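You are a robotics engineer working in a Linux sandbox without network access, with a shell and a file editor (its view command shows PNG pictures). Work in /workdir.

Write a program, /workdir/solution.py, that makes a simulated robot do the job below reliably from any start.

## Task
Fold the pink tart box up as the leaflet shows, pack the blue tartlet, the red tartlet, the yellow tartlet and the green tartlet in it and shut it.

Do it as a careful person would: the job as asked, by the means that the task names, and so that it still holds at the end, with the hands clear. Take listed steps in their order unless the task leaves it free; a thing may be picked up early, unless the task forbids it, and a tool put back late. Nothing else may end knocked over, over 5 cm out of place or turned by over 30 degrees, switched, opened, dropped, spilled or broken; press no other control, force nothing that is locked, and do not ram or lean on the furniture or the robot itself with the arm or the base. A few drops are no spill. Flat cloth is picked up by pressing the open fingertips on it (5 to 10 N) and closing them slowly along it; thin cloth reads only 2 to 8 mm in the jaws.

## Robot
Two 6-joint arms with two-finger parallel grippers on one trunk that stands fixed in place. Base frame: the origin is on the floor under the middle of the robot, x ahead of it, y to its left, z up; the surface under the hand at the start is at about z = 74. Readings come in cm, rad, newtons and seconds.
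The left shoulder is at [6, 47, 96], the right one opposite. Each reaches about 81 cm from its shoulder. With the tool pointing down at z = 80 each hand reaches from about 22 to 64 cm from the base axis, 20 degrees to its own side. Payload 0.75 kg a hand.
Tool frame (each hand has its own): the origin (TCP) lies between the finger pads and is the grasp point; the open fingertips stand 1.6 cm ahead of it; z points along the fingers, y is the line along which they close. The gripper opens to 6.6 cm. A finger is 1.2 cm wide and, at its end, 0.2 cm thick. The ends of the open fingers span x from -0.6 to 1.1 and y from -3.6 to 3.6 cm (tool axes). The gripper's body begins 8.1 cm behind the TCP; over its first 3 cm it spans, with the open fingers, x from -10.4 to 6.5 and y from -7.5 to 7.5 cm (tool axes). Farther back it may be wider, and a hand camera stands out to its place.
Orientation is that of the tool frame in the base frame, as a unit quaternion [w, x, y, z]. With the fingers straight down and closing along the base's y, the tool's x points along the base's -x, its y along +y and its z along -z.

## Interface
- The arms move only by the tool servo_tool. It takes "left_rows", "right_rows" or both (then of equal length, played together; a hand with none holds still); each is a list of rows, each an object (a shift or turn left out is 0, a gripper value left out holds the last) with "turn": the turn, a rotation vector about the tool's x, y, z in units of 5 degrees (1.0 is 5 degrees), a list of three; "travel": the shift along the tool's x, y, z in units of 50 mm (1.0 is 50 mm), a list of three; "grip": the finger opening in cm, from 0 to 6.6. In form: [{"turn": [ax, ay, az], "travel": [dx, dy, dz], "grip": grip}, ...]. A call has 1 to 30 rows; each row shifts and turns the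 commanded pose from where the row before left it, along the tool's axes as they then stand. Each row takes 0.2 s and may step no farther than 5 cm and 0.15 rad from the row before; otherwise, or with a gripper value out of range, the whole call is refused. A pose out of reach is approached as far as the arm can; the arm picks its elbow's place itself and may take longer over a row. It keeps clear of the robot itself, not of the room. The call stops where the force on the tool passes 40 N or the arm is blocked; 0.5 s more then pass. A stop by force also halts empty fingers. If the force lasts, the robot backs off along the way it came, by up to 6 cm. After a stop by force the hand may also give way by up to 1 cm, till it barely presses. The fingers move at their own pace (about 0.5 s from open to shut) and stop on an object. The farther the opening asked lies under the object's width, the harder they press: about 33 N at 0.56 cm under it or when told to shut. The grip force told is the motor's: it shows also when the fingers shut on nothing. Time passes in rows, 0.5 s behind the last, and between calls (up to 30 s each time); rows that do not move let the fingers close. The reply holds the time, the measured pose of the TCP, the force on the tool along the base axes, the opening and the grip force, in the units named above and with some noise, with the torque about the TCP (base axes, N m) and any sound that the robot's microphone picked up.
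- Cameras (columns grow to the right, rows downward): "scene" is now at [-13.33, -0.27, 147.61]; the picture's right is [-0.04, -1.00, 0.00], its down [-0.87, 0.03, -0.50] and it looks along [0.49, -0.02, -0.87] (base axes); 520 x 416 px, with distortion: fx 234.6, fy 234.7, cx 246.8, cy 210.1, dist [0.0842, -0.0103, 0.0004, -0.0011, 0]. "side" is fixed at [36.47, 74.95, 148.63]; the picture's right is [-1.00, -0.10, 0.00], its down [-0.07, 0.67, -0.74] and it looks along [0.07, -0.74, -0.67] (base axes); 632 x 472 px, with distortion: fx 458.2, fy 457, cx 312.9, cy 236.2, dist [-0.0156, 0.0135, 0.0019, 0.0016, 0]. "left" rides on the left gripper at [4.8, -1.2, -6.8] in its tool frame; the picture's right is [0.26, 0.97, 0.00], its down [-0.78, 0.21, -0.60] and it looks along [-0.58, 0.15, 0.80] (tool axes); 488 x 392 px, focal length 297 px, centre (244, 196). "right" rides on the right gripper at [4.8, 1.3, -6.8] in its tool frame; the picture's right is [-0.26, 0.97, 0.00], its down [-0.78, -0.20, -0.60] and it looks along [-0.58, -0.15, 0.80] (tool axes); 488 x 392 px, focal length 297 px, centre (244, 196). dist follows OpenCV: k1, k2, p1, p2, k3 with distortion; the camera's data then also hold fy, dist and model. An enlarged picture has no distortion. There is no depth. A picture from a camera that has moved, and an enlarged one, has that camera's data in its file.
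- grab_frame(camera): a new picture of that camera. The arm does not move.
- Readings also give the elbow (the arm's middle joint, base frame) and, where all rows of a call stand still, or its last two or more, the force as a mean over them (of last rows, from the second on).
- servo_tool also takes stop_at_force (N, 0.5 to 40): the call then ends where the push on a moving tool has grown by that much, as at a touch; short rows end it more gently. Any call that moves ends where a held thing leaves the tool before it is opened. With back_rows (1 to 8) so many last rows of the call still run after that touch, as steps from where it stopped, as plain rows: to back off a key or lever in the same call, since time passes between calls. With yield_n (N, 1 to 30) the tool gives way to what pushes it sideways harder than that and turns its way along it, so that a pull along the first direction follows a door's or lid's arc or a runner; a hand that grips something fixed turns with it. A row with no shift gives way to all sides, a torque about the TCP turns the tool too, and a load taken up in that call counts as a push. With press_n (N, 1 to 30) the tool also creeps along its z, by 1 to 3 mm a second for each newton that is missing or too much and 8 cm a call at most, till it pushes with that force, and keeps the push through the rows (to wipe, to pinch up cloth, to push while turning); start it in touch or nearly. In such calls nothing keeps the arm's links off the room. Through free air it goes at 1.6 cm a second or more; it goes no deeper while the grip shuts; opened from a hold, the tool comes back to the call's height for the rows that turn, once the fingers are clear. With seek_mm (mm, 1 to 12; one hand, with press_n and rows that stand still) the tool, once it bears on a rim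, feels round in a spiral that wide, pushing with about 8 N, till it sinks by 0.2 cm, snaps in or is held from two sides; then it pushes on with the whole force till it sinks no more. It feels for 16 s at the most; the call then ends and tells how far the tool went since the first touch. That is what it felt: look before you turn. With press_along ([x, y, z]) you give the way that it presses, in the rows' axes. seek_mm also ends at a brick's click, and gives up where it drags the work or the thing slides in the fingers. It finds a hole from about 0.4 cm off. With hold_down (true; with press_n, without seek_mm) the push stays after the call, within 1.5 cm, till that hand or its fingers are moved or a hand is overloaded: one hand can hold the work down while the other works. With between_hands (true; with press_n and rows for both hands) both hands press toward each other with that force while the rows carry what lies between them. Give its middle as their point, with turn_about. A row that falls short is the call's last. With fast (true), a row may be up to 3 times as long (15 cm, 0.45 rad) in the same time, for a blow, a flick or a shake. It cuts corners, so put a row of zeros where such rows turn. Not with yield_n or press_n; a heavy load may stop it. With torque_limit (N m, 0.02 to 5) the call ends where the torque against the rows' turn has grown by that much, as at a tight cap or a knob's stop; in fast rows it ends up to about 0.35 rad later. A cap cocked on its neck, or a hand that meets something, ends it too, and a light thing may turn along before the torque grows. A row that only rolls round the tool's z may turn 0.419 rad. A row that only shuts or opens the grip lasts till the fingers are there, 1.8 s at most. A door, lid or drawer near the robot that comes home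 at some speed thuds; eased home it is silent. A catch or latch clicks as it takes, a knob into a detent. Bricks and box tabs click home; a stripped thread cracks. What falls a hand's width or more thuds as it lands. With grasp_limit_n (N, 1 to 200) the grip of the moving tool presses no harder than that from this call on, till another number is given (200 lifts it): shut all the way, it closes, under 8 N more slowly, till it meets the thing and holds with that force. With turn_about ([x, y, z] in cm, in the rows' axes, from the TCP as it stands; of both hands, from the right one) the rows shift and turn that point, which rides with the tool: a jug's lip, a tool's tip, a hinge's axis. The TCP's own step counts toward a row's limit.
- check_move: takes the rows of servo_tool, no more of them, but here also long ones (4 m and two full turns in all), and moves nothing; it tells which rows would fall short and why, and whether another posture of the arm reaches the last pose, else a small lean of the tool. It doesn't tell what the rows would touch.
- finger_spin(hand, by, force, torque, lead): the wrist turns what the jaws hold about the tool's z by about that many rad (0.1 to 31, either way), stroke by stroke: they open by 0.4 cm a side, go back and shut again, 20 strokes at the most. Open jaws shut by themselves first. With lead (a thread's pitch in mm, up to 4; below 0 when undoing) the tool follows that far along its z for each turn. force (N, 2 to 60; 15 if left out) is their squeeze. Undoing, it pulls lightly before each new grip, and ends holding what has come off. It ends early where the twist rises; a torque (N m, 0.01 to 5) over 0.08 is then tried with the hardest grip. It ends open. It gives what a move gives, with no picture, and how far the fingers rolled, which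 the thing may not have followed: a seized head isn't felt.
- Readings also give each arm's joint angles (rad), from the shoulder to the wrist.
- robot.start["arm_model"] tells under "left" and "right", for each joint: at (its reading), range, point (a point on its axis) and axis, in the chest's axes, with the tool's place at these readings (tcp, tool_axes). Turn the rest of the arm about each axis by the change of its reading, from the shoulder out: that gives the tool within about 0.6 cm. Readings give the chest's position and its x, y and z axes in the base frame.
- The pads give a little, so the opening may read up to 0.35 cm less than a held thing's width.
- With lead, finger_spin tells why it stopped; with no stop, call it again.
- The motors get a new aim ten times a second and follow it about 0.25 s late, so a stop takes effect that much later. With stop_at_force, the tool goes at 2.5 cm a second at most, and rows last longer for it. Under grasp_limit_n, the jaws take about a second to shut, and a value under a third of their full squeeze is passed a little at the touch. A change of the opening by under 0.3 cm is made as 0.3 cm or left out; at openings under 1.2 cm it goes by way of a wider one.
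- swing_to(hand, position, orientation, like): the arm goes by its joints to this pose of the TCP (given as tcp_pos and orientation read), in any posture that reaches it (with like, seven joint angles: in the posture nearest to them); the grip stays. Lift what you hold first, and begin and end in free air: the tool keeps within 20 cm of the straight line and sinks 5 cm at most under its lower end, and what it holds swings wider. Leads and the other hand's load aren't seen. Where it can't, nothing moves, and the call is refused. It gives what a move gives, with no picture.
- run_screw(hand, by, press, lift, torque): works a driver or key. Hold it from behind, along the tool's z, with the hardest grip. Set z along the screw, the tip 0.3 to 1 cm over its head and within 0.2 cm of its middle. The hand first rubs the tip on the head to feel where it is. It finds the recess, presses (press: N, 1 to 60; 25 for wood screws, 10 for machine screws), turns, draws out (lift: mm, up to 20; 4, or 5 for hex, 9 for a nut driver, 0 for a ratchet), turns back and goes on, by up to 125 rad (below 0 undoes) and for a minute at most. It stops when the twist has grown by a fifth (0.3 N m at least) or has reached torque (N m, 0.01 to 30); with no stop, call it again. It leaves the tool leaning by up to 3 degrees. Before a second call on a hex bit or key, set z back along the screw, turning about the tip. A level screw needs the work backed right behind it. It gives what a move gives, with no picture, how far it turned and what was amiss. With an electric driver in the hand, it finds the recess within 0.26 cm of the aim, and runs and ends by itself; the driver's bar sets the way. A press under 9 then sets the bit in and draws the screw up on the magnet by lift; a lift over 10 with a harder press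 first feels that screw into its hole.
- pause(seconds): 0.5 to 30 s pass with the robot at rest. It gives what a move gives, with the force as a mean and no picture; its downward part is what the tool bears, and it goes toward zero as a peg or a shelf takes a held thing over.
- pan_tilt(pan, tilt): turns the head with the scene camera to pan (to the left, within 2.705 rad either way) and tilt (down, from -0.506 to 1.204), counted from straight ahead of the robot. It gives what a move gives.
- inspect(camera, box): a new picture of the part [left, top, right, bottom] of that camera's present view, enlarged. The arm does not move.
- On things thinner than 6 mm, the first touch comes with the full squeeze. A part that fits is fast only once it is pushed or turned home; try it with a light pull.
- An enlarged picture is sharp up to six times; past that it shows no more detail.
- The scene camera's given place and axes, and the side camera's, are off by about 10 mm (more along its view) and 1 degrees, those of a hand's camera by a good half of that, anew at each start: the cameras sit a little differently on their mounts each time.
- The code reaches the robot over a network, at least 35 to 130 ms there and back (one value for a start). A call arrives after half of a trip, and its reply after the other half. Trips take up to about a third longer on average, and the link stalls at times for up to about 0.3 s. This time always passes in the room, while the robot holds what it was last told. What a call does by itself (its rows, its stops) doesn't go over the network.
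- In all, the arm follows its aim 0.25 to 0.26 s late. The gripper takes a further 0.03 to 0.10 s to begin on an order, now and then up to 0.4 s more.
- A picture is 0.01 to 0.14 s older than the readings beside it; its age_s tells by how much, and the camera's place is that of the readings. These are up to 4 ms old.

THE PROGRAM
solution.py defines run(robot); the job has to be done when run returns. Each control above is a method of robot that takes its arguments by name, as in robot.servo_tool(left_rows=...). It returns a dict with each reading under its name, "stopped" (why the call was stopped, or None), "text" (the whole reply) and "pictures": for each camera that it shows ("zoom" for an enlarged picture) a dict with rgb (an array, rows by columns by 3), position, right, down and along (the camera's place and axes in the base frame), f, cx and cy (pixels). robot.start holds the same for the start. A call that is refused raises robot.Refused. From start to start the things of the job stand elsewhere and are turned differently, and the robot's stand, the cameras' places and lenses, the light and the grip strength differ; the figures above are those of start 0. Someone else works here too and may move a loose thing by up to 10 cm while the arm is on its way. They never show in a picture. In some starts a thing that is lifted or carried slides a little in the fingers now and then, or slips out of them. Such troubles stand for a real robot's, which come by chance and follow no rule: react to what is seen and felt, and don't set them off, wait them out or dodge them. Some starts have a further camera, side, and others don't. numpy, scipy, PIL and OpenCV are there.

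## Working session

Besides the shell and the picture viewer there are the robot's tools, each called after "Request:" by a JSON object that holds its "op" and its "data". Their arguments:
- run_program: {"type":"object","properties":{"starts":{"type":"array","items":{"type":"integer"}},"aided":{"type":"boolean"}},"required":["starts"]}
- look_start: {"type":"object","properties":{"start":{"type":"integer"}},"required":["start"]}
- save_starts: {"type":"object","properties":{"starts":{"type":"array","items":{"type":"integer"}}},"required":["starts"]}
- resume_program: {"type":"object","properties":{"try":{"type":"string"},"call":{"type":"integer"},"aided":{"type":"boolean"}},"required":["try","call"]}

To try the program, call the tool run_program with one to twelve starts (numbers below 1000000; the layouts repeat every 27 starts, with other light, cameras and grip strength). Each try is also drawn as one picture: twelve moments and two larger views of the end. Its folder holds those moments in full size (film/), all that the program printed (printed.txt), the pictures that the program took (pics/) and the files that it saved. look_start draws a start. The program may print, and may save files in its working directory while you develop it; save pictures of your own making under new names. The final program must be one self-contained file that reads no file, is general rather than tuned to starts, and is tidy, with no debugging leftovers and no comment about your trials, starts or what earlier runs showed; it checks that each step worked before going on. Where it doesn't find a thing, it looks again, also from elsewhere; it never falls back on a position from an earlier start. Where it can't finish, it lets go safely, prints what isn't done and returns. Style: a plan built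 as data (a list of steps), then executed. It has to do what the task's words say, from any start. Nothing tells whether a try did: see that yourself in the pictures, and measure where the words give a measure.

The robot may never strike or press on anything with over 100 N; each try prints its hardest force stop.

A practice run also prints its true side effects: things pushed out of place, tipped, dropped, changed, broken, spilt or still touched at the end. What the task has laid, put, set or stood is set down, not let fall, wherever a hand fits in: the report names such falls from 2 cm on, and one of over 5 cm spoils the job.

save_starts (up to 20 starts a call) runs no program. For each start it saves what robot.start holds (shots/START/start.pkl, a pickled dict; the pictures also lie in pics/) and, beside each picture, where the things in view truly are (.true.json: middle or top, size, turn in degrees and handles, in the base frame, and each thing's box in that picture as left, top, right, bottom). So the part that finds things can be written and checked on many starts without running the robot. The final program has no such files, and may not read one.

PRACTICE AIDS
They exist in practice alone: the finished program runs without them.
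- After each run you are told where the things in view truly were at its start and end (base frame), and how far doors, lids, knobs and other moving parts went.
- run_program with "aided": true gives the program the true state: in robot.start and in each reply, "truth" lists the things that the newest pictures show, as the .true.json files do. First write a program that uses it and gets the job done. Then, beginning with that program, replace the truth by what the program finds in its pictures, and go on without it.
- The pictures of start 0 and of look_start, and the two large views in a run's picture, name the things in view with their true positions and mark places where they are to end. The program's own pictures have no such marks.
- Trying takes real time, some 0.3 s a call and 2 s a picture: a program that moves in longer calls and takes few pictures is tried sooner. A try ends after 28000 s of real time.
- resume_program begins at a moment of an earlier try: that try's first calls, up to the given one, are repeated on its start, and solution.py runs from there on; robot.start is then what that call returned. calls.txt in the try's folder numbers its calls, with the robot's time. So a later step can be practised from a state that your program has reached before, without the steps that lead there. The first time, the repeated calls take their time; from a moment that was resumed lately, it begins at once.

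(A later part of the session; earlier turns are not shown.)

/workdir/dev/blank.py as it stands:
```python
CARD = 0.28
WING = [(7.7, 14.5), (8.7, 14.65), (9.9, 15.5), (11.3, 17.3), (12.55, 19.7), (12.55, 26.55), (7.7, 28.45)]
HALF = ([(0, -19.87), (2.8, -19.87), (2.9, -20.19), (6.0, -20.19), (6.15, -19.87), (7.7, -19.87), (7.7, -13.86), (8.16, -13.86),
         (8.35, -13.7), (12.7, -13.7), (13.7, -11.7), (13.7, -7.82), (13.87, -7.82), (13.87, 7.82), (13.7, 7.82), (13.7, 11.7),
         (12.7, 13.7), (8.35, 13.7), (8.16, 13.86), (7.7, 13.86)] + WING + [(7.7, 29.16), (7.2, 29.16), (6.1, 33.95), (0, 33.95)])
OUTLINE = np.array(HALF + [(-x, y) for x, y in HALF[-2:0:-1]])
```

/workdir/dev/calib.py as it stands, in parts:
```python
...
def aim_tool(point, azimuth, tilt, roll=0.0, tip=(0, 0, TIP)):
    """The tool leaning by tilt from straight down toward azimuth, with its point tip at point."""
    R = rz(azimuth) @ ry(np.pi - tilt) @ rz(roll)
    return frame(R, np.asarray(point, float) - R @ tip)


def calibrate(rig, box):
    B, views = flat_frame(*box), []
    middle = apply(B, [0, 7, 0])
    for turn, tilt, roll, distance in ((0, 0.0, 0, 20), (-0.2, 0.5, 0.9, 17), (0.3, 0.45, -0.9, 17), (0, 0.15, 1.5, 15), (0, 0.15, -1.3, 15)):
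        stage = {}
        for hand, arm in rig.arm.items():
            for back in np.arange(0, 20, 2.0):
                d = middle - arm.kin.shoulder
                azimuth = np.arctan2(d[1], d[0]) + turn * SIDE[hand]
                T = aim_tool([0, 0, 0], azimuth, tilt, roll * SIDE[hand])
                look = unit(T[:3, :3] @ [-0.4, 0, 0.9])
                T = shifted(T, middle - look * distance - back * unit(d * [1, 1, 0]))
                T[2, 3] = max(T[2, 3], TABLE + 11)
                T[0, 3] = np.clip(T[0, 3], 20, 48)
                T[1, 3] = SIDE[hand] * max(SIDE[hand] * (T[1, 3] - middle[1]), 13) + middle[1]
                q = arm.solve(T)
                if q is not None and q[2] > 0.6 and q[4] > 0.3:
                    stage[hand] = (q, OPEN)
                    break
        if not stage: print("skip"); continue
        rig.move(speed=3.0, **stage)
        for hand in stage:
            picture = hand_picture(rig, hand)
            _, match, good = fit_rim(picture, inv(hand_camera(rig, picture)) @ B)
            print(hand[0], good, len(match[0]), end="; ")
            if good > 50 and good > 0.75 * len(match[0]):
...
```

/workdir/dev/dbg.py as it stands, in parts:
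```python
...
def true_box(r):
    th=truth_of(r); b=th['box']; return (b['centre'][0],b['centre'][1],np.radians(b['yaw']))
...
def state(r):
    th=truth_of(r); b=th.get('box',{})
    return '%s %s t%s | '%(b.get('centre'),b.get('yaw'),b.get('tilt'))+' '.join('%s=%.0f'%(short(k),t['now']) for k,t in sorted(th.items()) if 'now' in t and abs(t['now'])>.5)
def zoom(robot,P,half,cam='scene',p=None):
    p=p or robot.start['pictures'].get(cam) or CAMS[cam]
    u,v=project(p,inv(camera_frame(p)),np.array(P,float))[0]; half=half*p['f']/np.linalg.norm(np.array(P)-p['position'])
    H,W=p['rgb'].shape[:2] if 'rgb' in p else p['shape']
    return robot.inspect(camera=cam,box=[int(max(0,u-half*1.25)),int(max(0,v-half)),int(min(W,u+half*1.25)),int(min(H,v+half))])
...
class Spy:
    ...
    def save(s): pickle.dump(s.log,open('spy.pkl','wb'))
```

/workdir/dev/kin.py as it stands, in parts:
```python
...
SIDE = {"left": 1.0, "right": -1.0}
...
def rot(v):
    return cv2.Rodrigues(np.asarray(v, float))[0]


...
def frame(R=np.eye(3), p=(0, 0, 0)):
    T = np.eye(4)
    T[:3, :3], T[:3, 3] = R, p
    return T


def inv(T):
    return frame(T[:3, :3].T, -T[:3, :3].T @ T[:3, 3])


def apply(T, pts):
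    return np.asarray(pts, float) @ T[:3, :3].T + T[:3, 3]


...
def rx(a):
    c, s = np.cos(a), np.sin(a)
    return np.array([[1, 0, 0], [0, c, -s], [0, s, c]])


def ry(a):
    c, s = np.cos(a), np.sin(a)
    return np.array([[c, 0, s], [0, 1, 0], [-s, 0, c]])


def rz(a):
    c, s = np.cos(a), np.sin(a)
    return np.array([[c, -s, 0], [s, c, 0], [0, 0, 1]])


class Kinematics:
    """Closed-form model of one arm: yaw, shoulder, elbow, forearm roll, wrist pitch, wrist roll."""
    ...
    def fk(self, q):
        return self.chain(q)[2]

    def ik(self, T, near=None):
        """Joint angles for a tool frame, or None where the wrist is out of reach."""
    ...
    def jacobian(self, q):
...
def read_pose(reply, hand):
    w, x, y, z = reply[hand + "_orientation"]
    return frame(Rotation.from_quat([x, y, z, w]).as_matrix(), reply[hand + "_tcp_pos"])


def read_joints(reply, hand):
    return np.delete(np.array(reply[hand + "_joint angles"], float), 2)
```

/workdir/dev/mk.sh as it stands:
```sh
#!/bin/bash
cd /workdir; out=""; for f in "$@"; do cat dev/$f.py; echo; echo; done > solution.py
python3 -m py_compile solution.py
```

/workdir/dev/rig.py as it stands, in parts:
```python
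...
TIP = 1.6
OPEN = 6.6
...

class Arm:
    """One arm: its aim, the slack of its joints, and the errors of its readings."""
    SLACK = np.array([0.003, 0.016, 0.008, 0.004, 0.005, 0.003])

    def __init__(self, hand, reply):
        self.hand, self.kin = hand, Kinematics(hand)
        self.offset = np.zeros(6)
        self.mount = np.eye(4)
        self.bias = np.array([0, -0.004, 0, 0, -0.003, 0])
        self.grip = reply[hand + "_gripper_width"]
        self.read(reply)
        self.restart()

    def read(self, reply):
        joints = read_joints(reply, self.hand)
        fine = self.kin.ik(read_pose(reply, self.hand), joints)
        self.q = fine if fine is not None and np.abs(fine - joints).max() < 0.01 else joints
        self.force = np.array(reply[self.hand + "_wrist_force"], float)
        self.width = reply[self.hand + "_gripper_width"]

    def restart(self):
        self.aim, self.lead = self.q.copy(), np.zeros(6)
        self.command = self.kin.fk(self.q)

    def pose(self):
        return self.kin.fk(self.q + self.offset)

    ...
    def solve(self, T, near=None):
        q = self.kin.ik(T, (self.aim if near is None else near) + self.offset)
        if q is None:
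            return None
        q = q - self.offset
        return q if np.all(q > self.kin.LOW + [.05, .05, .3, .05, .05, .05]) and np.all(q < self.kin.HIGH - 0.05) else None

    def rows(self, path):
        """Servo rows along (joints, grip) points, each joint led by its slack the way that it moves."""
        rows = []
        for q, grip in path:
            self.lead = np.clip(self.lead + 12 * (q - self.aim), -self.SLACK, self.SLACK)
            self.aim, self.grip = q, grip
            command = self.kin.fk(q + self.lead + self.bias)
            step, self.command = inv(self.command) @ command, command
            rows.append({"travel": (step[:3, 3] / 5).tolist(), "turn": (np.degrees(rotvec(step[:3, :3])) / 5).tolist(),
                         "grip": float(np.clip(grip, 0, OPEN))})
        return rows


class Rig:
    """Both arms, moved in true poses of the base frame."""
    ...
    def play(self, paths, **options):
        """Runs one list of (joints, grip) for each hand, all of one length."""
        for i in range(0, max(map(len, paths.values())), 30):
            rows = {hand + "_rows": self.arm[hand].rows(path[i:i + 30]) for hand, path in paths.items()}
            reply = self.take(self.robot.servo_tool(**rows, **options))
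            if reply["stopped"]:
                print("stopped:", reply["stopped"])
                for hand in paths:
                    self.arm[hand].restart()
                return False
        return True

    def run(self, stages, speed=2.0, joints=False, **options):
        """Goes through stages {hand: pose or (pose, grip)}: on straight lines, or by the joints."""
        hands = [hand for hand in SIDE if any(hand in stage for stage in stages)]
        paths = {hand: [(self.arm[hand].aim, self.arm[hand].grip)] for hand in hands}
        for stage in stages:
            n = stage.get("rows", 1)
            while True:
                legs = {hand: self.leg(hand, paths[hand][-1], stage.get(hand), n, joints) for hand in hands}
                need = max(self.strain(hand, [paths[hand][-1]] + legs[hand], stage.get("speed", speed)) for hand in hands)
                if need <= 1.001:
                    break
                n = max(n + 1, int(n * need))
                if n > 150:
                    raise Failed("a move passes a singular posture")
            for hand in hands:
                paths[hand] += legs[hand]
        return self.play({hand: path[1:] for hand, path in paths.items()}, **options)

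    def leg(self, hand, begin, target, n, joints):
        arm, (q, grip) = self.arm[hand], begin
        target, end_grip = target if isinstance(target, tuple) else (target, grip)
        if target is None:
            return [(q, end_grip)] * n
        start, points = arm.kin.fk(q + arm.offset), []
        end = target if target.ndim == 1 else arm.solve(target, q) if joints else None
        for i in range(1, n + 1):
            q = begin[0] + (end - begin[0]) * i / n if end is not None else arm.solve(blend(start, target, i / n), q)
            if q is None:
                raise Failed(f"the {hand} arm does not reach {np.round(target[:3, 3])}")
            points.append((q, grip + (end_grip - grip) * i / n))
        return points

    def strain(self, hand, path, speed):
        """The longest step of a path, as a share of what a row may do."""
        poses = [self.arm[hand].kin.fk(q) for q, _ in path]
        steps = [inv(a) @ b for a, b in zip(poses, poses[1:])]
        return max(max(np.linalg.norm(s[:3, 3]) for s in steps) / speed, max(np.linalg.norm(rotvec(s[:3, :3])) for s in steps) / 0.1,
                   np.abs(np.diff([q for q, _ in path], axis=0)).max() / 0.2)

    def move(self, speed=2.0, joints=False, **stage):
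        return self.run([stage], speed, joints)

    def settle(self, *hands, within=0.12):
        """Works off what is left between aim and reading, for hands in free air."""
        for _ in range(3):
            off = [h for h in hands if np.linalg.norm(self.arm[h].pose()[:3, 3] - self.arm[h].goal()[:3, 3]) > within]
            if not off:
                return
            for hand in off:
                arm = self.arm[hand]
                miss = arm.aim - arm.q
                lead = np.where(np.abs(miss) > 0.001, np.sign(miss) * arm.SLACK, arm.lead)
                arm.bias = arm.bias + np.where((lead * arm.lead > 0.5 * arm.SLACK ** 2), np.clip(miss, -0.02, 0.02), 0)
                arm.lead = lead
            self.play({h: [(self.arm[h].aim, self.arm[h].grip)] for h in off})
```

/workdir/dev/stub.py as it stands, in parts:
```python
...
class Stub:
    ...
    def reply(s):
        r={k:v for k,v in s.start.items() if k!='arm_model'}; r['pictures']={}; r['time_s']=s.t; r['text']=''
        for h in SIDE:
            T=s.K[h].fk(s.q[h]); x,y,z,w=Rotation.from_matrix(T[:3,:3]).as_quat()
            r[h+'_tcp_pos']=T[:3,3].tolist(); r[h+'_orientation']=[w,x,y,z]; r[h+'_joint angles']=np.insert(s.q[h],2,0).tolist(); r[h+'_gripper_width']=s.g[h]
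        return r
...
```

View /workdir/pics/t.png

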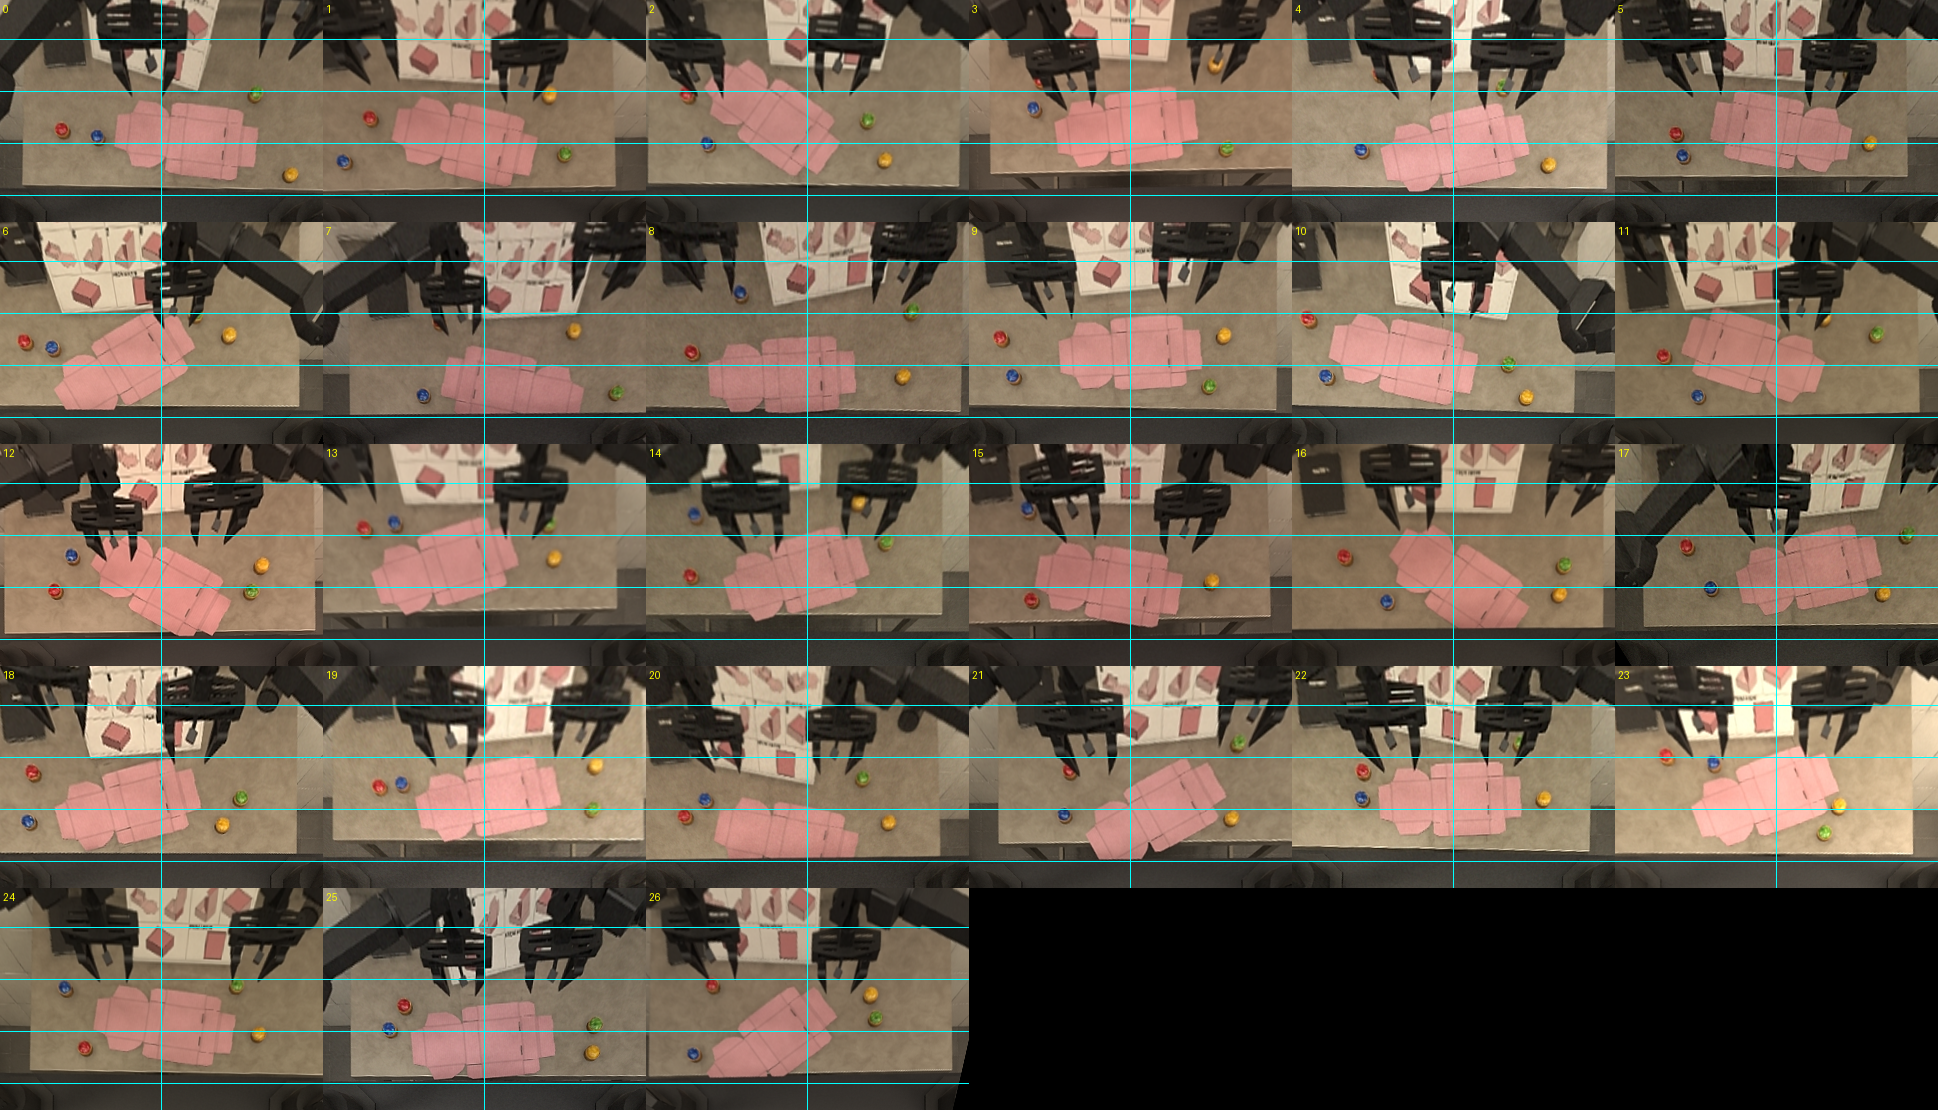

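```bash
cd /workdir && cat > /tmp/t.py <<'E'
import sys,pickle,glob; sys.path.insert(0,'/workdir/dev')
from kin import *
np.set_printoptions(precision=2,suppress=True,linewidth=200)
for run in sorted(glob.glob('/workdir/runs/006*')):
  log=pickle.load(open(f'{run}/log.pkl','rb'))
  for h in SIDE:
    k=Kinematics(h); E=[];Tq=[]
    for c,r,_ in log[1:]:
        q=k.ik(read_pose(r,h),read_joints(r,h)); J=k.jacobian(q); J[:3]/=100
        E.append(c[h]-q); Tq.append(J.T@np.r_[r[h+'_wrist_force'],r[h+'_moment']])
    E=np.array(E);Tq=np.array(Tq)
    print(run[-7:],h,'K',np.array([-np.polyfit(E[:,j],Tq[:,j],1)[0] for j in range(6)]),'corr',np.array([np.corrcoef(E[:,j],Tq[:,j])[0,1] for j in range(6)]),'tq sd',Tq.std(0))
log=pickle.load(open('runs/011_start24/spy.pkl','rb'))
k=Kinematics('left'); cmd=None
import itertools
st=pickle.load(open('shots/24/start.pkl','rb')); 
for i,(n,kw,r) in enumerate(log):
    if n=='servo_tool' and 16<=i<=24:
        if cmd is None: cmd=read_pose(r,'left')
        else:
          for row in kw.get('left_rows',[]): cmd=cmd@frame(rot(np.radians(np.array(row['turn'])*5)),np.array(row['travel'])*5)
        q=k.ik(read_pose(r,'left'),read_joints(r,'left')); J=k.jacobian(q); J[:3]/=100
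        print(i,(k.ik(cmd,q)-q)*1000,J.T@np.r_[r['left_wrist_force'],r['left_moment']])
E
python3 /tmp/t.py
```

```text
start24 left K [ 29.15  36.7  199.21   8.58 -71.92  -1.19] corr [-0.27 -0.52 -0.91 -0.35  0.4   0.19] tq sd [0.35 1.11 2.01 0.15 1.04 0.04]
start24 right K [ 20.12  24.25 203.82   1.68  17.77   1.42] corr [-0.19 -0.36 -0.87 -0.06 -0.1  -0.22] tq sd [0.34 1.   2.14 0.16 1.08 0.04]
start25 left K [ 48.74  36.49 178.21   1.28 -34.92   0.19] corr [-0.46 -0.6  -0.9  -0.09  0.26 -0.04] tq sd [0.32 0.84 1.53 0.12 0.73 0.04]
start25 right K [ 47.81  35.22 197.63   7.43  16.46   1.4 ] corr [-0.63 -0.58 -0.88 -0.27 -0.1  -0.19] tq sd [0.25 0.88 1.78 0.12 0.95 0.04]
_start3 left K [ 30.06  44.8  164.18  -2.21  23.84   0.23] corr [-0.37 -0.65 -0.78  0.13 -0.18 -0.04] tq sd [0.29 1.02 1.55 0.1  0.86 0.04]
_start3 right K [ 28.12  40.45 182.82   8.32  28.86   0.26] corr [-0.34 -0.6  -0.81 -0.38 -0.16 -0.05] tq sd [0.32 1.1  1.77 0.12 0.95 0.03]
16 [0. 0. 0. 0. 0. 0.] [ 0.33 -0.9  -0.86  0.19 -0.18  0.04]
18 [ -0.09  13.23 -15.62  27.97  -9.42 -33.72] [ 0.59 -0.01  1.58 -0.22  0.89 -0.03]
19 [  0.08  19.89 -19.42   7.23  -8.23 -13.48] [ 1.14 -2.48  0.7  -0.07  1.15 -0.04]
20 [ -0.39  30.68 -22.03  17.2   -8.65 -26.46] [ 0.34 -3.62  0.06  0.03  0.97  0.01]
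21 [ -0.12  36.15 -16.14  23.29 -12.84 -35.95] [ 1.38 -5.59 -0.54  0.16  1.44 -0.02]
22 [ -0.45  43.4  -14.35  23.69 -13.06 -38.84] [ 0.48 -7.27 -1.44  0.23  1.24 -0.03]
23 [ -0.42  52.15 -16.05  19.53 -13.87 -33.91] [ 0.65 -8.56 -1.7   0.36  1.49  0.05]
24 [ -0.27  51.3  -14.15  21.9  -14.31 -36.36] [ 0.3  -8.61 -1.85  0.43  1.33  0.11]
```

```bash
cd /workdir && python3 - <<'E'
s=open('dev/rig.py').read()
s=s.replace('''class Arm:''','''class Goal:
    """Where a hand is to be: a pose or joint angles, the finger opening, and the force that it exerts."""

    def __init__(self, at=None, grip=None, push=(0, 0, 0)):
        self.at, self.grip, self.push = at, grip, np.array(push, float)


class Arm:''')
s=s.replace('''0.005, 0.003])

    def __init__(self, hand, reply):''','''0.005, 0.003])
    STIFF = np.array([43.0, 200.0, 210.0, 78.0, 37.0, 10.0])

    def __init__(self, hand, reply):''')
s=s.replace("self.aim, self.lead = self.q.copy(), np.zeros(6)","self.aim, self.lead, self.push = self.q.copy(), np.zeros(6), np.zeros(3)")
s=s.replace('''        for q, grip in path:
            self.lead = np.clip(self.lead + 12 * (q - self.aim), -self.SLACK, self.SLACK)
            self.aim, self.grip = q, grip
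            command = self.kin.fk(q + self.lead + self.bias)''','''        for q, grip, push in path:
            self.lead = np.clip(self.lead + 12 * (q - self.aim), -self.SLACK, self.SLACK)
            self.aim, self.grip, self.push = q, grip, push
            give = self.kin.jacobian(q)[:3].T @ push / 100 / self.STIFF if push.any() else 0
            command = self.kin.fk(q + self.lead + self.bias + give)''')
s=s.replace("[(self.arm[hand].aim, self.arm[hand].grip)] for hand in hands","[self.arm[hand].point()] for hand in hands")
s=s.replace("[(self.arm[h].aim, self.arm[h].grip)] for h in off","[self.arm[h].point()] for h in off")
s=s.replace('''    def pose(self):''','''    def point(self):
        return self.aim, self.grip, self.push

    def pose(self):''')
s=s.replace('''        arm, (q, grip) = self.arm[hand], begin
        target, end_grip = target if isinstance(target, tuple) else (target, grip)
        if target is None:
            return [(q, end_grip)] * n
''','''        arm, (q, grip, push) = self.arm[hand], begin
        if target is None:
            return [begin] * n
        goal = target if isinstance(target, Goal) else Goal(target)
        target, end_grip = q if goal.at is None else goal.at, grip if goal.grip is None else goal.grip
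''')
s=s.replace("points.append((q, grip + (end_grip - grip) * i / n))","points.append((q, grip + (end_grip - grip) * i / n, push + (goal.push - push) * i / n))")
s=s.replace("for q, _ in path]","for q, _, _ in path]")
s=s.replace('''            if reply["stopped"]:
''','''            if reply["stopped"] or "out of reach" in reply["text"]:
''')
open('dev/rig.py','w').write(s)
s=open('dev/calib.py').read()
s=s.replace("stage[hand] = (q, OPEN)","stage[hand] = Goal(q, OPEN)").replace("(0.3, 0.45, -0.9, 17)","(0.2, 0.3, -0.7, 17)")
open('dev/calib.py','w').write(s)
E
cat > dev/e4.py <<'E'
def run(robot):
    robot=Spy(robot); rig=Rig(robot); box=true_box(robot.start)
    L,R=rig.arm['left'],rig.arm['right']
    B=calibrate(rig,box); yaw=np.arctan2(B[1,0],B[0,0]); V=lambda *v:B[:3,:3]@v
    var={(44.7,-7.7):'near',(45.3,-9.1):'far',(45.4,-3.6):'front'}[tuple(box[:2])]
    def rep(tag,h,tip=(0,0,TIP),pic=None):
        a=rig.arm[h]; r=zoom(robot,apply(B,pic),16,'scene') if pic is not None else None
        print('#%d'%robot.n,tag,'aim',apply(inv(B)@a.goal(),tip),'is',apply(inv(B)@a.pose(),tip),'F',(B[:3,:3].T@a.force).round(0),state(r) if r else '')
    hold=lambda z:aim_tool(apply(B,[-2,7,z]),yaw-1.1,0.8)
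    if var=='near': s=-1; al=0.35; be=0.35
    if var=='far': s=1; al=0.1; be=0.45
    if var!='front':
        tip=(0,-s*3.3,TIP); pic=[0,0,2]
        def F(r,a,dz=0):
            Rm=B[:3,:3]@rx(be)@ry(s*(al+.3*a))@rz(np.pi/2)@ry(np.pi)
            return frame(Rm,apply(B,[s*(8.16+r*np.cos(a)),-3,r*np.sin(a)+dz+.55*np.sin(be)])-Rm@tip)
        inw=lambda a:V(-s*np.cos(a),0,-np.sin(a))
        r0=5.7; rr=5.0
    else:
        tip=(0,3.3,TIP); pic=[0,-8,2]
        def F(r,a,dz=0):
            return aim_tool(apply(B,[0,-14.53-r*np.cos(a),r*np.sin(a)+dz+.15]),yaw+np.pi/2,0.9,-np.pi/2,tip)
        inw=lambda a:V(0,np.cos(a),-np.sin(a)); r0=5.35; rr=4.6
    print(F(7,0)[:3,:3],R.solve(F(7,0)))
    rig.move(joints=True,left=Goal(hold(5),0),right=F(r0+1.3,0,5))
    rig.move(left=hold(1.8),right=F(r0+1.3,0,1.5),speed=1); rig.settle('left','right'); rep('l','left'); rep('r','right',tip)
    rig.run([dict(left=hold(.9),right=F(r0+1.3,0,0),rows=4),dict(left=Goal(push=[0,0,-12]),right=Goal(push=[0,0,-2]),rows=4)]); rep('l','left'); rep('r','right',tip,pic)
    rig.run([dict(right=Goal(F(r0,0),push=[0,0,-2]),rows=4),dict(right=Goal(push=3*inw(0)),rows=4)]); rep('r','right',tip,pic)
    for a in (7,15,30):
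        a=np.radians(a); rig.move(right=Goal(F(r0 if a<.2 else rr,a),push=(3 if a<.2 else 1)*inw(a)),speed=.2); rep('r','right',tip,pic)
    for a in (60,90,40,0):
        a=np.radians(a); rig.move(right=Goal(F(rr,a,0 if a else 1)),speed=.5); rep('r','right',tip,pic)
    robot.save()
E
dev/mk.sh kin blank rig calib dbg e4; for s in 9 19 3; do python3 dev/stub.py $s 2>&1 | cut -c1-200 | sed -n '2,4p;$p'; done
```

```text
[[ 0.07 -0.95  0.32]
 [-0.94  0.05  0.35]
 [-0.34 -0.32 -0.88]] [ 0.94  0.47  2.14 -0.88  0.07  0.23]
== stub 9 time 47 calls 16 pics 19
[[ 0.17 -0.97 -0.18]
 [-0.88 -0.23  0.41]
 [-0.43  0.09 -0.9 ]] None
<run_path>.Failed: the right arm does not reach [ 58. -11.  81.]
[[ 0.99  0.07 -0.08]
 [ 0.1  -0.62  0.78]
 [-0.   -0.78 -0.62]] [0.17 0.76 1.71 1.15 1.03 2.39]
== stub 3 time 47 calls 16 pics 19
```

```bash
cd /workdir && sed -i "s/(45.3,-9.1):'far'/(37.1,-6.0):'far'/; s/s=-1; al=0.35; be=0.35/s=-1; al=0.35; be=-0.1/; s/s=1; al=0.1; be=0.45/s=1; al=0.1; be=0.5/" dev/e4.py; dev/mk.sh kin blank rig calib dbg e4; for s in 9 25; do python3 dev/stub.py $s 2>&1 | cut -c1-200 | sed -n '4p;$p'; done
```

```text
 [ 0.1  -0.34 -0.93]] [ 1.09  0.59  1.82 -0.55  0.71 -0.15]
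== stub 9 time 46 calls 16 pics 19
 [-0.48  0.09 -0.87]] [ 0.56  0.97  1.1   0.59  1.01 -1.43]
== stub 25 time 47 calls 16 pics 19
```

Request:
{"op": "run_program", "data": {"starts": [9,25,3], "aided": true}}

```text
start 9: the program ran to its end; ended at 51 s after 37 calls; force stops 0; side effects: tartbox is still touched; picture: runs/012_start9/film.png
truly, at the start (base frame, cm): pink tart box middle [44.7, -7.7, 74.1], turned 4.0 degrees; blue tartlet middle [33.7, 43.1, 75.4], turned 113.0 degrees; pink tart box inside top [44.7, -7.5, 74.3], turned 4.0 degrees; red tartlet middle [47.9, 47.8, 75.4], turned -178.0 degrees; yellow tartlet middle [51.0, -36.3, 75.4], turned 58.0 degrees; green tartlet middle [31.5, -30.9, 75.4], turned -36.0 degrees; pink tart box left lid wing middle [33.2, 13.3, 74.1], turned to 0.0 degrees (shut 90.0, open 0.0); pink tart box lid flap middle [42.3, 23.7, 74.1], turned to 0.0 degrees (shut 90.0, open 0.0); pink tart box lid middle [43.1, 13.7, 74.1], turned to 0.0 degrees (shut 90.0, open 0.0); pink tart box right lid wing middle [52.9, 14.8, 74.1], turned to 0.0 degrees (shut 90.0, open 0.0); pink tart box back wall middle [43.9, 3.3, 74.1], turned to -0.0 degrees (shut 90.0, open 0.0); pink tart box left back ear middle [32.9, 2.2, 74.1], turned to 0.0 degrees (shut 90.0, open 0.0); pink tart box left side middle [33.8, -8.6, 74.1], turned to -0.0 degrees (shut 90.0, open 0.0); pink tart box left front ear middle [34.6, -19.3, 74.1], turned to -0.0 degrees (shut 90.0, open 0.0); pink tart box right back ear middle [54.9, 3.9, 74.1], turned to 0.0 degrees (shut 90.0, open 0.0); pink tart box front wall middle [45.6, -18.7, 74.1], turned to -0.0 degrees (shut 90.0, open 0.0)
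truly, at the end (base frame, cm): pink tart box middle [45.1, -7.6, 74.1], turned 6.0 degrees; blue tartlet middle [33.7, 43.1, 75.4], turned 113.0 degrees; pink tart box inside top [45.1, -7.4, 74.3], turned 6.0 degrees; red tartlet middle [47.9, 47.8, 75.4], turned -178.0 degrees; yellow tartlet middle [51.0, -36.3, 75.4], turned 58.0 degrees; green tartlet middle [31.5, -30.9, 75.4], turned -36.0 degrees; pink tart box back wall middle [43.9, 3.4, 74.1], turned to 0.1 degrees (shut 90.0, open 0.0); pink tart box left side middle [34.1, -8.8, 74.2], turned to 1.4 degrees (shut 90.0, open 0.0); pink tart box left front ear middle [35.3, -19.5, 74.2], turned to -0.0 degrees (shut 90.0, open 0.0); pink tart box left back ear middle [33.0, 1.9, 74.2], turned to 0.1 degrees (shut 90.0, open 0.0); pink tart box right back ear middle [54.9, 4.3, 74.2], turned to 0.1 degrees (shut 90.0, open 0.0); pink tart box lid middle [42.8, 13.8, 74.2], turned to -0.1 degrees (shut 90.0, open 0.0); pink tart box front wall middle [46.3, -18.5, 74.2], turned to -0.0 degrees (shut 90.0, open 0.0); pink tart box right side middle [56.0, -6.4, 74.2], turned to 0.0 degrees (shut 90.0, open 0.0); pink tart box left lid wing middle [32.9, 13.1, 74.2], turned to 0.0 degrees (shut 90.0, open 0.0); pink tart box wall top middle [46.6, -21.7, 74.2], turned to -0.0 degrees (shut 90.0, open 0.0)
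truly, parts that move: pink tart box left lid wing turns from 90 (shut) to 0 (open) degrees: 0 at the start, 0 to 0 on the way, 0 at the end; pink tart box lid flap turns from 90 (shut) to 0 (open) degrees: 0 at the start, 0 to 0 on the way, 0 at the end; pink tart box lid turns from 90 (shut) to 0 (open) degrees: 0 at the start, -0.1 to 0 on the way, -0.1 at the end; pink tart box right lid wing turns from 90 (shut) to 0 (open) degrees: 0 at the start, 0 to 0 on the way, 0 at the end; pink tart box back wall turns from 90 (shut) to 0 (open) degrees: -0 at the start, -0 to 0.1 on the way, 0.1 at the end; pink tart box left back ear turns from 90 (shut) to 0 (open) degrees: 0 at the start, 0 to 0.1 on the way, 0.1 at the end; pink tart box left side turns from 90 (shut) to 0 (open) degrees: -0 at the start, -0 to 2 on the way, 1.4 at the end; pink tart box left front ear turns from 90 (shut) to 0 (open) degrees: -0 at the start, -0 to -0 on the way, -0 at the end
l 157 168; r 113 136; l 139 147; r 160 164; l 95 96; r 96 104; l 148 152; r 128 130; l 74 76; r 82 84; calibrated 0.266881320372125
[[ 0.08 -0.93  0.35]
 [-0.99 -0.11 -0.07]
 [ 0.1  -0.34 -0.93]] [ 1.06  0.58  1.83 -0.49  0.7  -0.23]
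#19 l aim [-2.   7.   1.8] is [-2.03  6.91  1.76] F [-3.  5.  5.] 
#19 r aim [-15.16  -3.     1.45] is [-15.15  -2.91   1.5 ] F [-2. -3. -3.] 
#20 l aim [-2.   7.   0.9] is [-1.92  6.94  0.86] F [-3.  2. 20.] 
#21 r aim [-15.16  -3.    -0.05] is [-15.02  -2.76  -0.07] F [-4. -7.  6.] [44.7, -7.7, 74.1] 4.0 t0 | 
#23 r aim [-13.86  -3.    -0.05] is [-13.82  -2.97  -0.08] F [-11.  -2.   8.] [44.8, -7.7, 74.1] 4.0 t0 | 
#25 r aim [-13.82  -3.     0.64] is [-13.42  -3.45   0.22] F [ 1.  7. -5.] [45.1, -7.6, 74.1] 6.0 t0 | ls=2
#27 r aim [-12.99  -3.     1.24] is [-12.82  -3.4    0.88] F [ 4.  6. -5.] [45.1, -7.6, 74.1] 6.0 t0 | ls=1
#29 r aim [-12.49  -3.     2.45] is [-12.28  -3.3    2.08] F [ 5.  7. -4.] [45.1, -7.6, 74.1] 6.0 t0 | ls=1
#31 r aim [-10.66  -3.     4.28] is [-10.68  -3.05   3.78] F [ 5.  6. -5.] [45.1, -7.6, 74.1] 6.0 t0 | ls=1
#33 r aim [-8.16 -3.    4.95] is [-8.21 -2.96  4.7 ] F [0. 1. 3.] [45.1, -7.6, 74.1] 6.0 t0 | ls=1
#35 r aim [-11.99  -3.     3.16] is [-12.07  -2.86   2.82] F [-1. -2. -2.] [45.1, -7.6, 74.1] 6.0 t0 | ls=1
#37 r aim [-13.16  -3.     0.95] is [-13.18  -2.89   0.88] F [-6. -6.  2.] [45.1, -7.6, 74.1] 6.0 t0 | ls=1

start 25: the program ran to its end; ended at 53 s after 38 calls; force stops 0; side effects: tartbox is still touched; picture: runs/012_start25/film.png
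truly, at the start (base frame, cm): pink tart box middle [37.1, -6.0, 74.1], turned 5.0 degrees; blue tartlet middle [40.7, 36.2, 75.4], turned -72.0 degrees; pink tart box inside top [37.1, -5.8, 74.3], turned 5.0 degrees; red tartlet middle [49.4, 30.6, 75.4], turned 43.0 degrees; yellow tartlet middle [31.8, -40.3, 75.4], turned 9.0 degrees; green tartlet middle [42.1, -41.3, 75.4], turned -137.0 degrees; pink tart box back wall middle [36.1, 5.0, 74.1], turned to -0.0 degrees (shut 90.0, open 0.0); pink tart box lid middle [35.2, 15.5, 74.1], turned to 0.0 degrees (shut 90.0, open 0.0); pink tart box left back ear middle [25.2, 3.8, 74.1], turned to 0.0 degrees (shut 90.0, open 0.0); pink tart box right back ear middle [47.1, 5.7, 74.1], turned to 0.0 degrees (shut 90.0, open 0.0); pink tart box left lid wing middle [25.3, 15.0, 74.1], turned to 0.0 degrees (shut 90.0, open 0.0); pink tart box right lid wing middle [45.1, 16.7, 74.1], turned to 0.0 degrees (shut 90.0, open 0.0); pink tart box left side middle [26.1, -6.9, 74.1], turned to -0.0 degrees (shut 90.0, open 0.0); pink tart box left front ear middle [27.1, -17.6, 74.1], turned to -0.0 degrees (shut 90.0, open 0.0); pink tart box front wall middle [38.0, -17.0, 74.1], turned to -0.0 degrees (shut 90.0, open 0.0); pink tart box wall top middle [38.3, -20.1, 74.1], turned to -0.0 degrees (shut 90.0, open 0.0)
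truly, at the end (base frame, cm): pink tart box middle [36.7, -6.0, 74.1], turned 4.0 degrees; blue tartlet middle [40.7, 36.2, 75.4], turned -72.0 degrees; pink tart box inside top [36.7, -5.8, 74.3], turned 4.0 degrees; red tartlet middle [49.4, 30.6, 75.4], turned 43.0 degrees; yellow tartlet middle [31.8, -40.3, 75.4], turned 9.0 degrees; green tartlet middle [42.1, -41.3, 75.4], turned -137.0 degrees; pink tart box back wall middle [36.1, 5.0, 74.1], turned to 0.1 degrees (shut 90.0, open 0.0); pink tart box right side middle [47.7, -5.3, 74.2], turned to 0.0 degrees (shut 90.0, open 0.0); pink tart box right front ear middle [48.4, -16.0, 74.2], turned to -0.0 degrees (shut 90.0, open 0.0); pink tart box left back ear middle [25.1, 4.1, 74.2], turned to 0.1 degrees (shut 90.0, open 0.0); pink tart box left side middle [25.7, -6.7, 74.2], turned to 0.1 degrees (shut 90.0, open 0.0); pink tart box front wall middle [37.4, -17.0, 74.2], turned to -0.0 degrees (shut 90.0, open 0.0); pink tart box right back ear middle [47.0, 5.4, 74.2], turned to 0.1 degrees (shut 90.0, open 0.0); pink tart box lid middle [35.4, 15.5, 74.2], turned to -0.1 degrees (shut 90.0, open 0.0); pink tart box wall top middle [37.6, -20.2, 74.2], turned to -0.0 degrees (shut 90.0, open 0.0); pink tart box left lid wing middle [25.5, 15.2, 74.2], turned to 0.0 degrees (shut 90.0, open 0.0)
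truly, parts that move: pink tart box back wall turns from 90 (shut) to 0 (open) degrees: -0 at the start, -0 to 0.1 on the way, 0.1 at the end; pink tart box lid turns from 90 (shut) to 0 (open) degrees: 0 at the start, -0.1 to 0 on the way, -0.1 at the end; pink tart box left back ear turns from 90 (shut) to 0 (open) degrees: 0 at the start, 0 to 0.1 on the way, 0.1 at the end; pink tart box right back ear turns from 90 (shut) to 0 (open) degrees: 0 at the start, 0 to 0.1 on the way, 0.1 at the end; pink tart box left lid wing turns from 90 (shut) to 0 (open) degrees: 0 at the start, 0 to 0 on the way, 0 at the end; pink tart box right lid wing turns from 90 (shut) to 0 (open) degrees: 0 at the start, 0 to 0 on the way, 0 at the end; pink tart box left side turns from 90 (shut) to 0 (open) degrees: -0 at the start, -0 to 0.1 on the way, 0.1 at the end; pink tart box left front ear turns from 90 (shut) to 0 (open) degrees: -0 at the start, -0 to -0 on the way, -0 at the end
l 165 173; r 132 145; l 146 151; r 157 158; l 103 104; r 90 99; l 154 160; r 121 122; l 86 89; r 87 87; calibrated 0.24202858513850964
[[ 0.08 -0.99 -0.14]
 [-0.87 -0.14  0.47]
 [-0.48  0.09 -0.87]] [ 0.53  0.99  1.05  0.64  1.07 -1.39]
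#20 l aim [-2.   7.   1.8] is [-1.91  6.92  1.88] F [-2.  5.  4.] 
#20 r aim [15.16 -3.    1.76] is [15.11 -3.06  1.69] F [ 2.  1. -2.] 
#21 l aim [-2.   7.   0.9] is [-1.8   7.04  0.81] F [ 3. -6. 14.] 
#22 r aim [15.16 -3.    0.26] is [15.42 -2.91  0.18] F [-9. -3.  2.] [37.1, -5.9, 74.1] 5.0 t0 | 
#24 r aim [13.86 -3.    0.26] is [13.41 -2.46  0.1 ] F [14.  4. -4.] [36.9, -6.0, 74.1] 4.0 t0 | 
#26 r aim [13.82 -3.    0.96] is [12.56 -2.    0.71] F [-11.  -5.   2.] [36.8, -6.0, 74.1] 4.0 t0 | 
#28 r aim [12.99 -3.    1.56] is [12.55 -2.62  1.19] F [-3. -1. -4.] [36.8, -6.0, 74.1] 4.0 t0 | 
#30 r aim [12.49 -3.    2.76] is [12.19 -2.68  2.73] F [-12.  -5.   2.] [36.8, -6.0, 74.1] 4.0 t0 | 
#32 r aim [10.66 -3.    4.59] is [10.78 -2.93  4.7 ] F [-14.  -6.   1.] [36.8, -6.0, 74.1] 4.0 t0 | 
#34 r aim [ 8.16 -3.    5.26] is [ 8.31 -2.82  5.44] F [-14.  -7.   1.] [36.7, -6.0, 74.1] 4.0 t0 | 
#36 r aim [11.99 -3.    3.48] is [11.85 -3.03  2.99] F [14.  6. -4.] [36.7, -6.0, 74.1] 4.0 t0 | 
#38 r aim [13.16 -3.    1.26] is [12.97 -2.99  0.88] F [11.  5. -5.] [36.7, -6.0, 74.1] 4.0 t0 |

start 3: the program ran to its end; ended at 53 s after 38 calls; force stops 0; side effects: tartbox is still touched; tartbox inner is still touched; picture: runs/012_start3/film.png
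truly, at the start (base frame, cm): pink tart box middle [45.4, -3.6, 74.1], turned 6.0 degrees; blue tartlet middle [52.4, 38.6, 75.4], turned -179.0 degrees; pink tart box inside top [45.4, -3.4, 74.3], turned 6.0 degrees; red tartlet middle [63.2, 35.9, 75.4], turned 110.0 degrees; yellow tartlet middle [67.1, -30.8, 75.4], turned -153.0 degrees; green tartlet middle [35.6, -34.9, 75.4], turned 57.0 degrees; pink tart box left lid wing middle [33.3, 17.1, 74.1], turned to 0.0 degrees (shut 90.0, open 0.0); pink tart box left front ear middle [35.7, -15.5, 74.1], turned to -0.0 degrees (shut 90.0, open 0.0); pink tart box left back ear middle [33.4, 5.9, 74.1], turned to 0.0 degrees (shut 90.0, open 0.0); pink tart box wall top middle [47.0, -17.7, 74.1], turned to -0.0 degrees (shut 90.0, open 0.0); pink tart box inner wall middle [47.3, -20.8, 74.1], turned to -0.0 degrees (shut 90.0, open 0.0); pink tart box front wall middle [46.6, -14.5, 74.1], turned to -0.0 degrees (shut 90.0, open 0.0); pink tart box lid middle [43.1, 17.8, 74.1], turned to 0.0 degrees (shut 90.0, open 0.0); pink tart box back wall middle [44.3, 7.4, 74.1], turned to -0.0 degrees (shut 90.0, open 0.0); pink tart box left side middle [34.5, -4.8, 74.1], turned to -0.0 degrees (shut 90.0, open 0.0); pink tart box lid flap middle [42.1, 27.8, 74.1], turned to 0.0 degrees (shut 90.0, open 0.0)
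truly, at the end (base frame, cm): pink tart box middle [45.7, -3.3, 74.1], turned 8.0 degrees; blue tartlet middle [52.4, 38.6, 75.4], turned -179.0 degrees; pink tart box inside top [45.7, -3.1, 74.3], turned 8.0 degrees; red tartlet middle [63.2, 35.9, 75.4], turned 110.0 degrees; yellow tartlet middle [67.1, -30.8, 75.4], turned -153.0 degrees; green tartlet middle [35.6, -34.9, 75.4], turned 57.0 degrees; pink tart box back wall middle [44.2, 7.6, 74.2], turned to 0.2 degrees (shut 90.0, open 0.0); pink tart box inner wall middle [48.1, -20.4, 74.8], turned to 13.2 degrees (shut 90.0, open 0.0); pink tart box wall top middle [47.7, -17.4, 74.1], turned to -0.4 degrees (shut 90.0, open 0.0); pink tart box left back ear middle [33.4, 5.8, 74.2], turned to 0.1 degrees (shut 90.0, open 0.0); pink tart box front wall middle [47.3, -14.2, 74.2], turned to -0.1 degrees (shut 90.0, open 0.0); pink tart box left side middle [34.8, -4.8, 74.2], turned to 0.1 degrees (shut 90.0, open 0.0); pink tart box lid middle [42.8, 18.0, 74.2], turned to -0.2 degrees (shut 90.0, open 0.0); pink tart box right back ear middle [55.2, 8.9, 74.2], turned to 0.1 degrees (shut 90.0, open 0.0); pink tart box left front ear middle [36.3, -15.5, 74.2], turned to -0.0 degrees (shut 90.0, open 0.0); pink tart box right front ear middle [58.1, -12.5, 74.2], turned to -0.0 degrees (shut 90.0, open 0.0)
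truly, parts that move: pink tart box left lid wing turns from 90 (shut) to 0 (open) degrees: 0 at the start, 0 to 0 on the way, 0 at the end; pink tart box left front ear turns from 90 (shut) to 0 (open) degrees: -0 at the start, -0 to -0 on the way, -0 at the end; pink tart box left back ear turns from 90 (shut) to 0 (open) degrees: 0 at the start, 0 to 0.1 on the way, 0.1 at the end; pink tart box wall top turns from 90 (shut) to 0 (open) degrees: -0 at the start, -0.4 to 17.2 on the way, -0.4 at the end; pink tart box inner wall turns from 90 (shut) to 0 (open) degrees: -0 at the start, -0 to 68.5 on the way, 13.2 at the end; pink tart box front wall turns from 90 (shut) to 0 (open) degrees: -0 at the start, -0.1 to 2.2 on the way, -0.1 at the end; pink tart box lid turns from 90 (shut) to 0 (open) degrees: 0 at the start, -0.2 to 0 on the way, -0.2 at the end; pink tart box back wall turns from 90 (shut) to 0 (open) degrees: -0 at the start, -0 to 0.2 on the way, 0.2 at the end
l 145 159; r 143 158; l 143 152; r 162 162; l 93 93; r 95 103; l 147 153; r 133 133; l 74 75; r 84 87; calibrated 0.21737116307124166
[[ 0.99  0.07 -0.09]
 [ 0.11 -0.62  0.78]
 [-0.   -0.78 -0.62]] [0.16 0.76 1.7  1.14 1.03 2.41]
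#20 l aim [-2.   7.   1.8] is [-1.92  7.01  1.76] F [-4.  5.  4.] 
#20 r aim [  0.   -21.18   1.65] is [ -0.04 -21.11   1.72] F [-1.  1. -4.] 
#21 l aim [-2.   7.   0.9] is [-1.76  7.17  0.81] F [-0.  1. 20.] 
#22 r aim [  0.   -21.18   0.15] is [  0.26 -21.17   0.13] F [-4. -1.  2.] [45.4, -3.6, 74.1] 6.0 t0 | 
#24 r aim [  0.   -19.88   0.15] is [  0.13 -19.94   0.08] F [ -4. -12.   2.] [45.4, -3.6, 74.1] 6.0 t0 | 
#26 r aim [ -0.   -19.84   0.8 ] is [ -0.35 -19.91   0.39] F [ 6. -9. -5.] [45.5, -3.6, 74.1] 6.0 t0 | iw=1 wt=1
#28 r aim [ -0.   -18.97   1.34] is [ -0.03 -19.76   0.86] F [-3. -9. -3.] [45.5, -3.5, 74.1] 7.0 t0 | fw=1 iw=2 wt=2
#30 r aim [ -0.   -18.51   2.45] is [  0.09 -19.48   2.2 ] F [ 6. -8. -2.] [45.6, -3.4, 74.1] 7.0 t0 | fw=2 iw=8 wt=8
#32 r aim [ -0.   -16.83   4.13] is [  0.41 -18.13   4.15] F [ -5. -10.   0.] [45.7, -3.3, 74.1] 8.0 t0 | iw=26 wt=17
#34 r aim [ -0.   -14.53   4.75] is [  0.5  -14.91   5.73] F [-3. -4.  4.] [45.7, -3.3, 74.1] 8.0 t0 | iw=68 wt=14
#36 r aim [ -0.   -18.05   3.11] is [  0.46 -18.58   3.48] F [ 2. -2.  3.] [45.7, -3.3, 74.1] 8.0 t0 | iw=32 wt=3
#38 r aim [ -0.   -19.13   1.15] is [  0.43 -19.57   1.45] F [-7. -5.  4.] [45.7, -3.3, 74.1] 8.0 t0 | iw=13
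```

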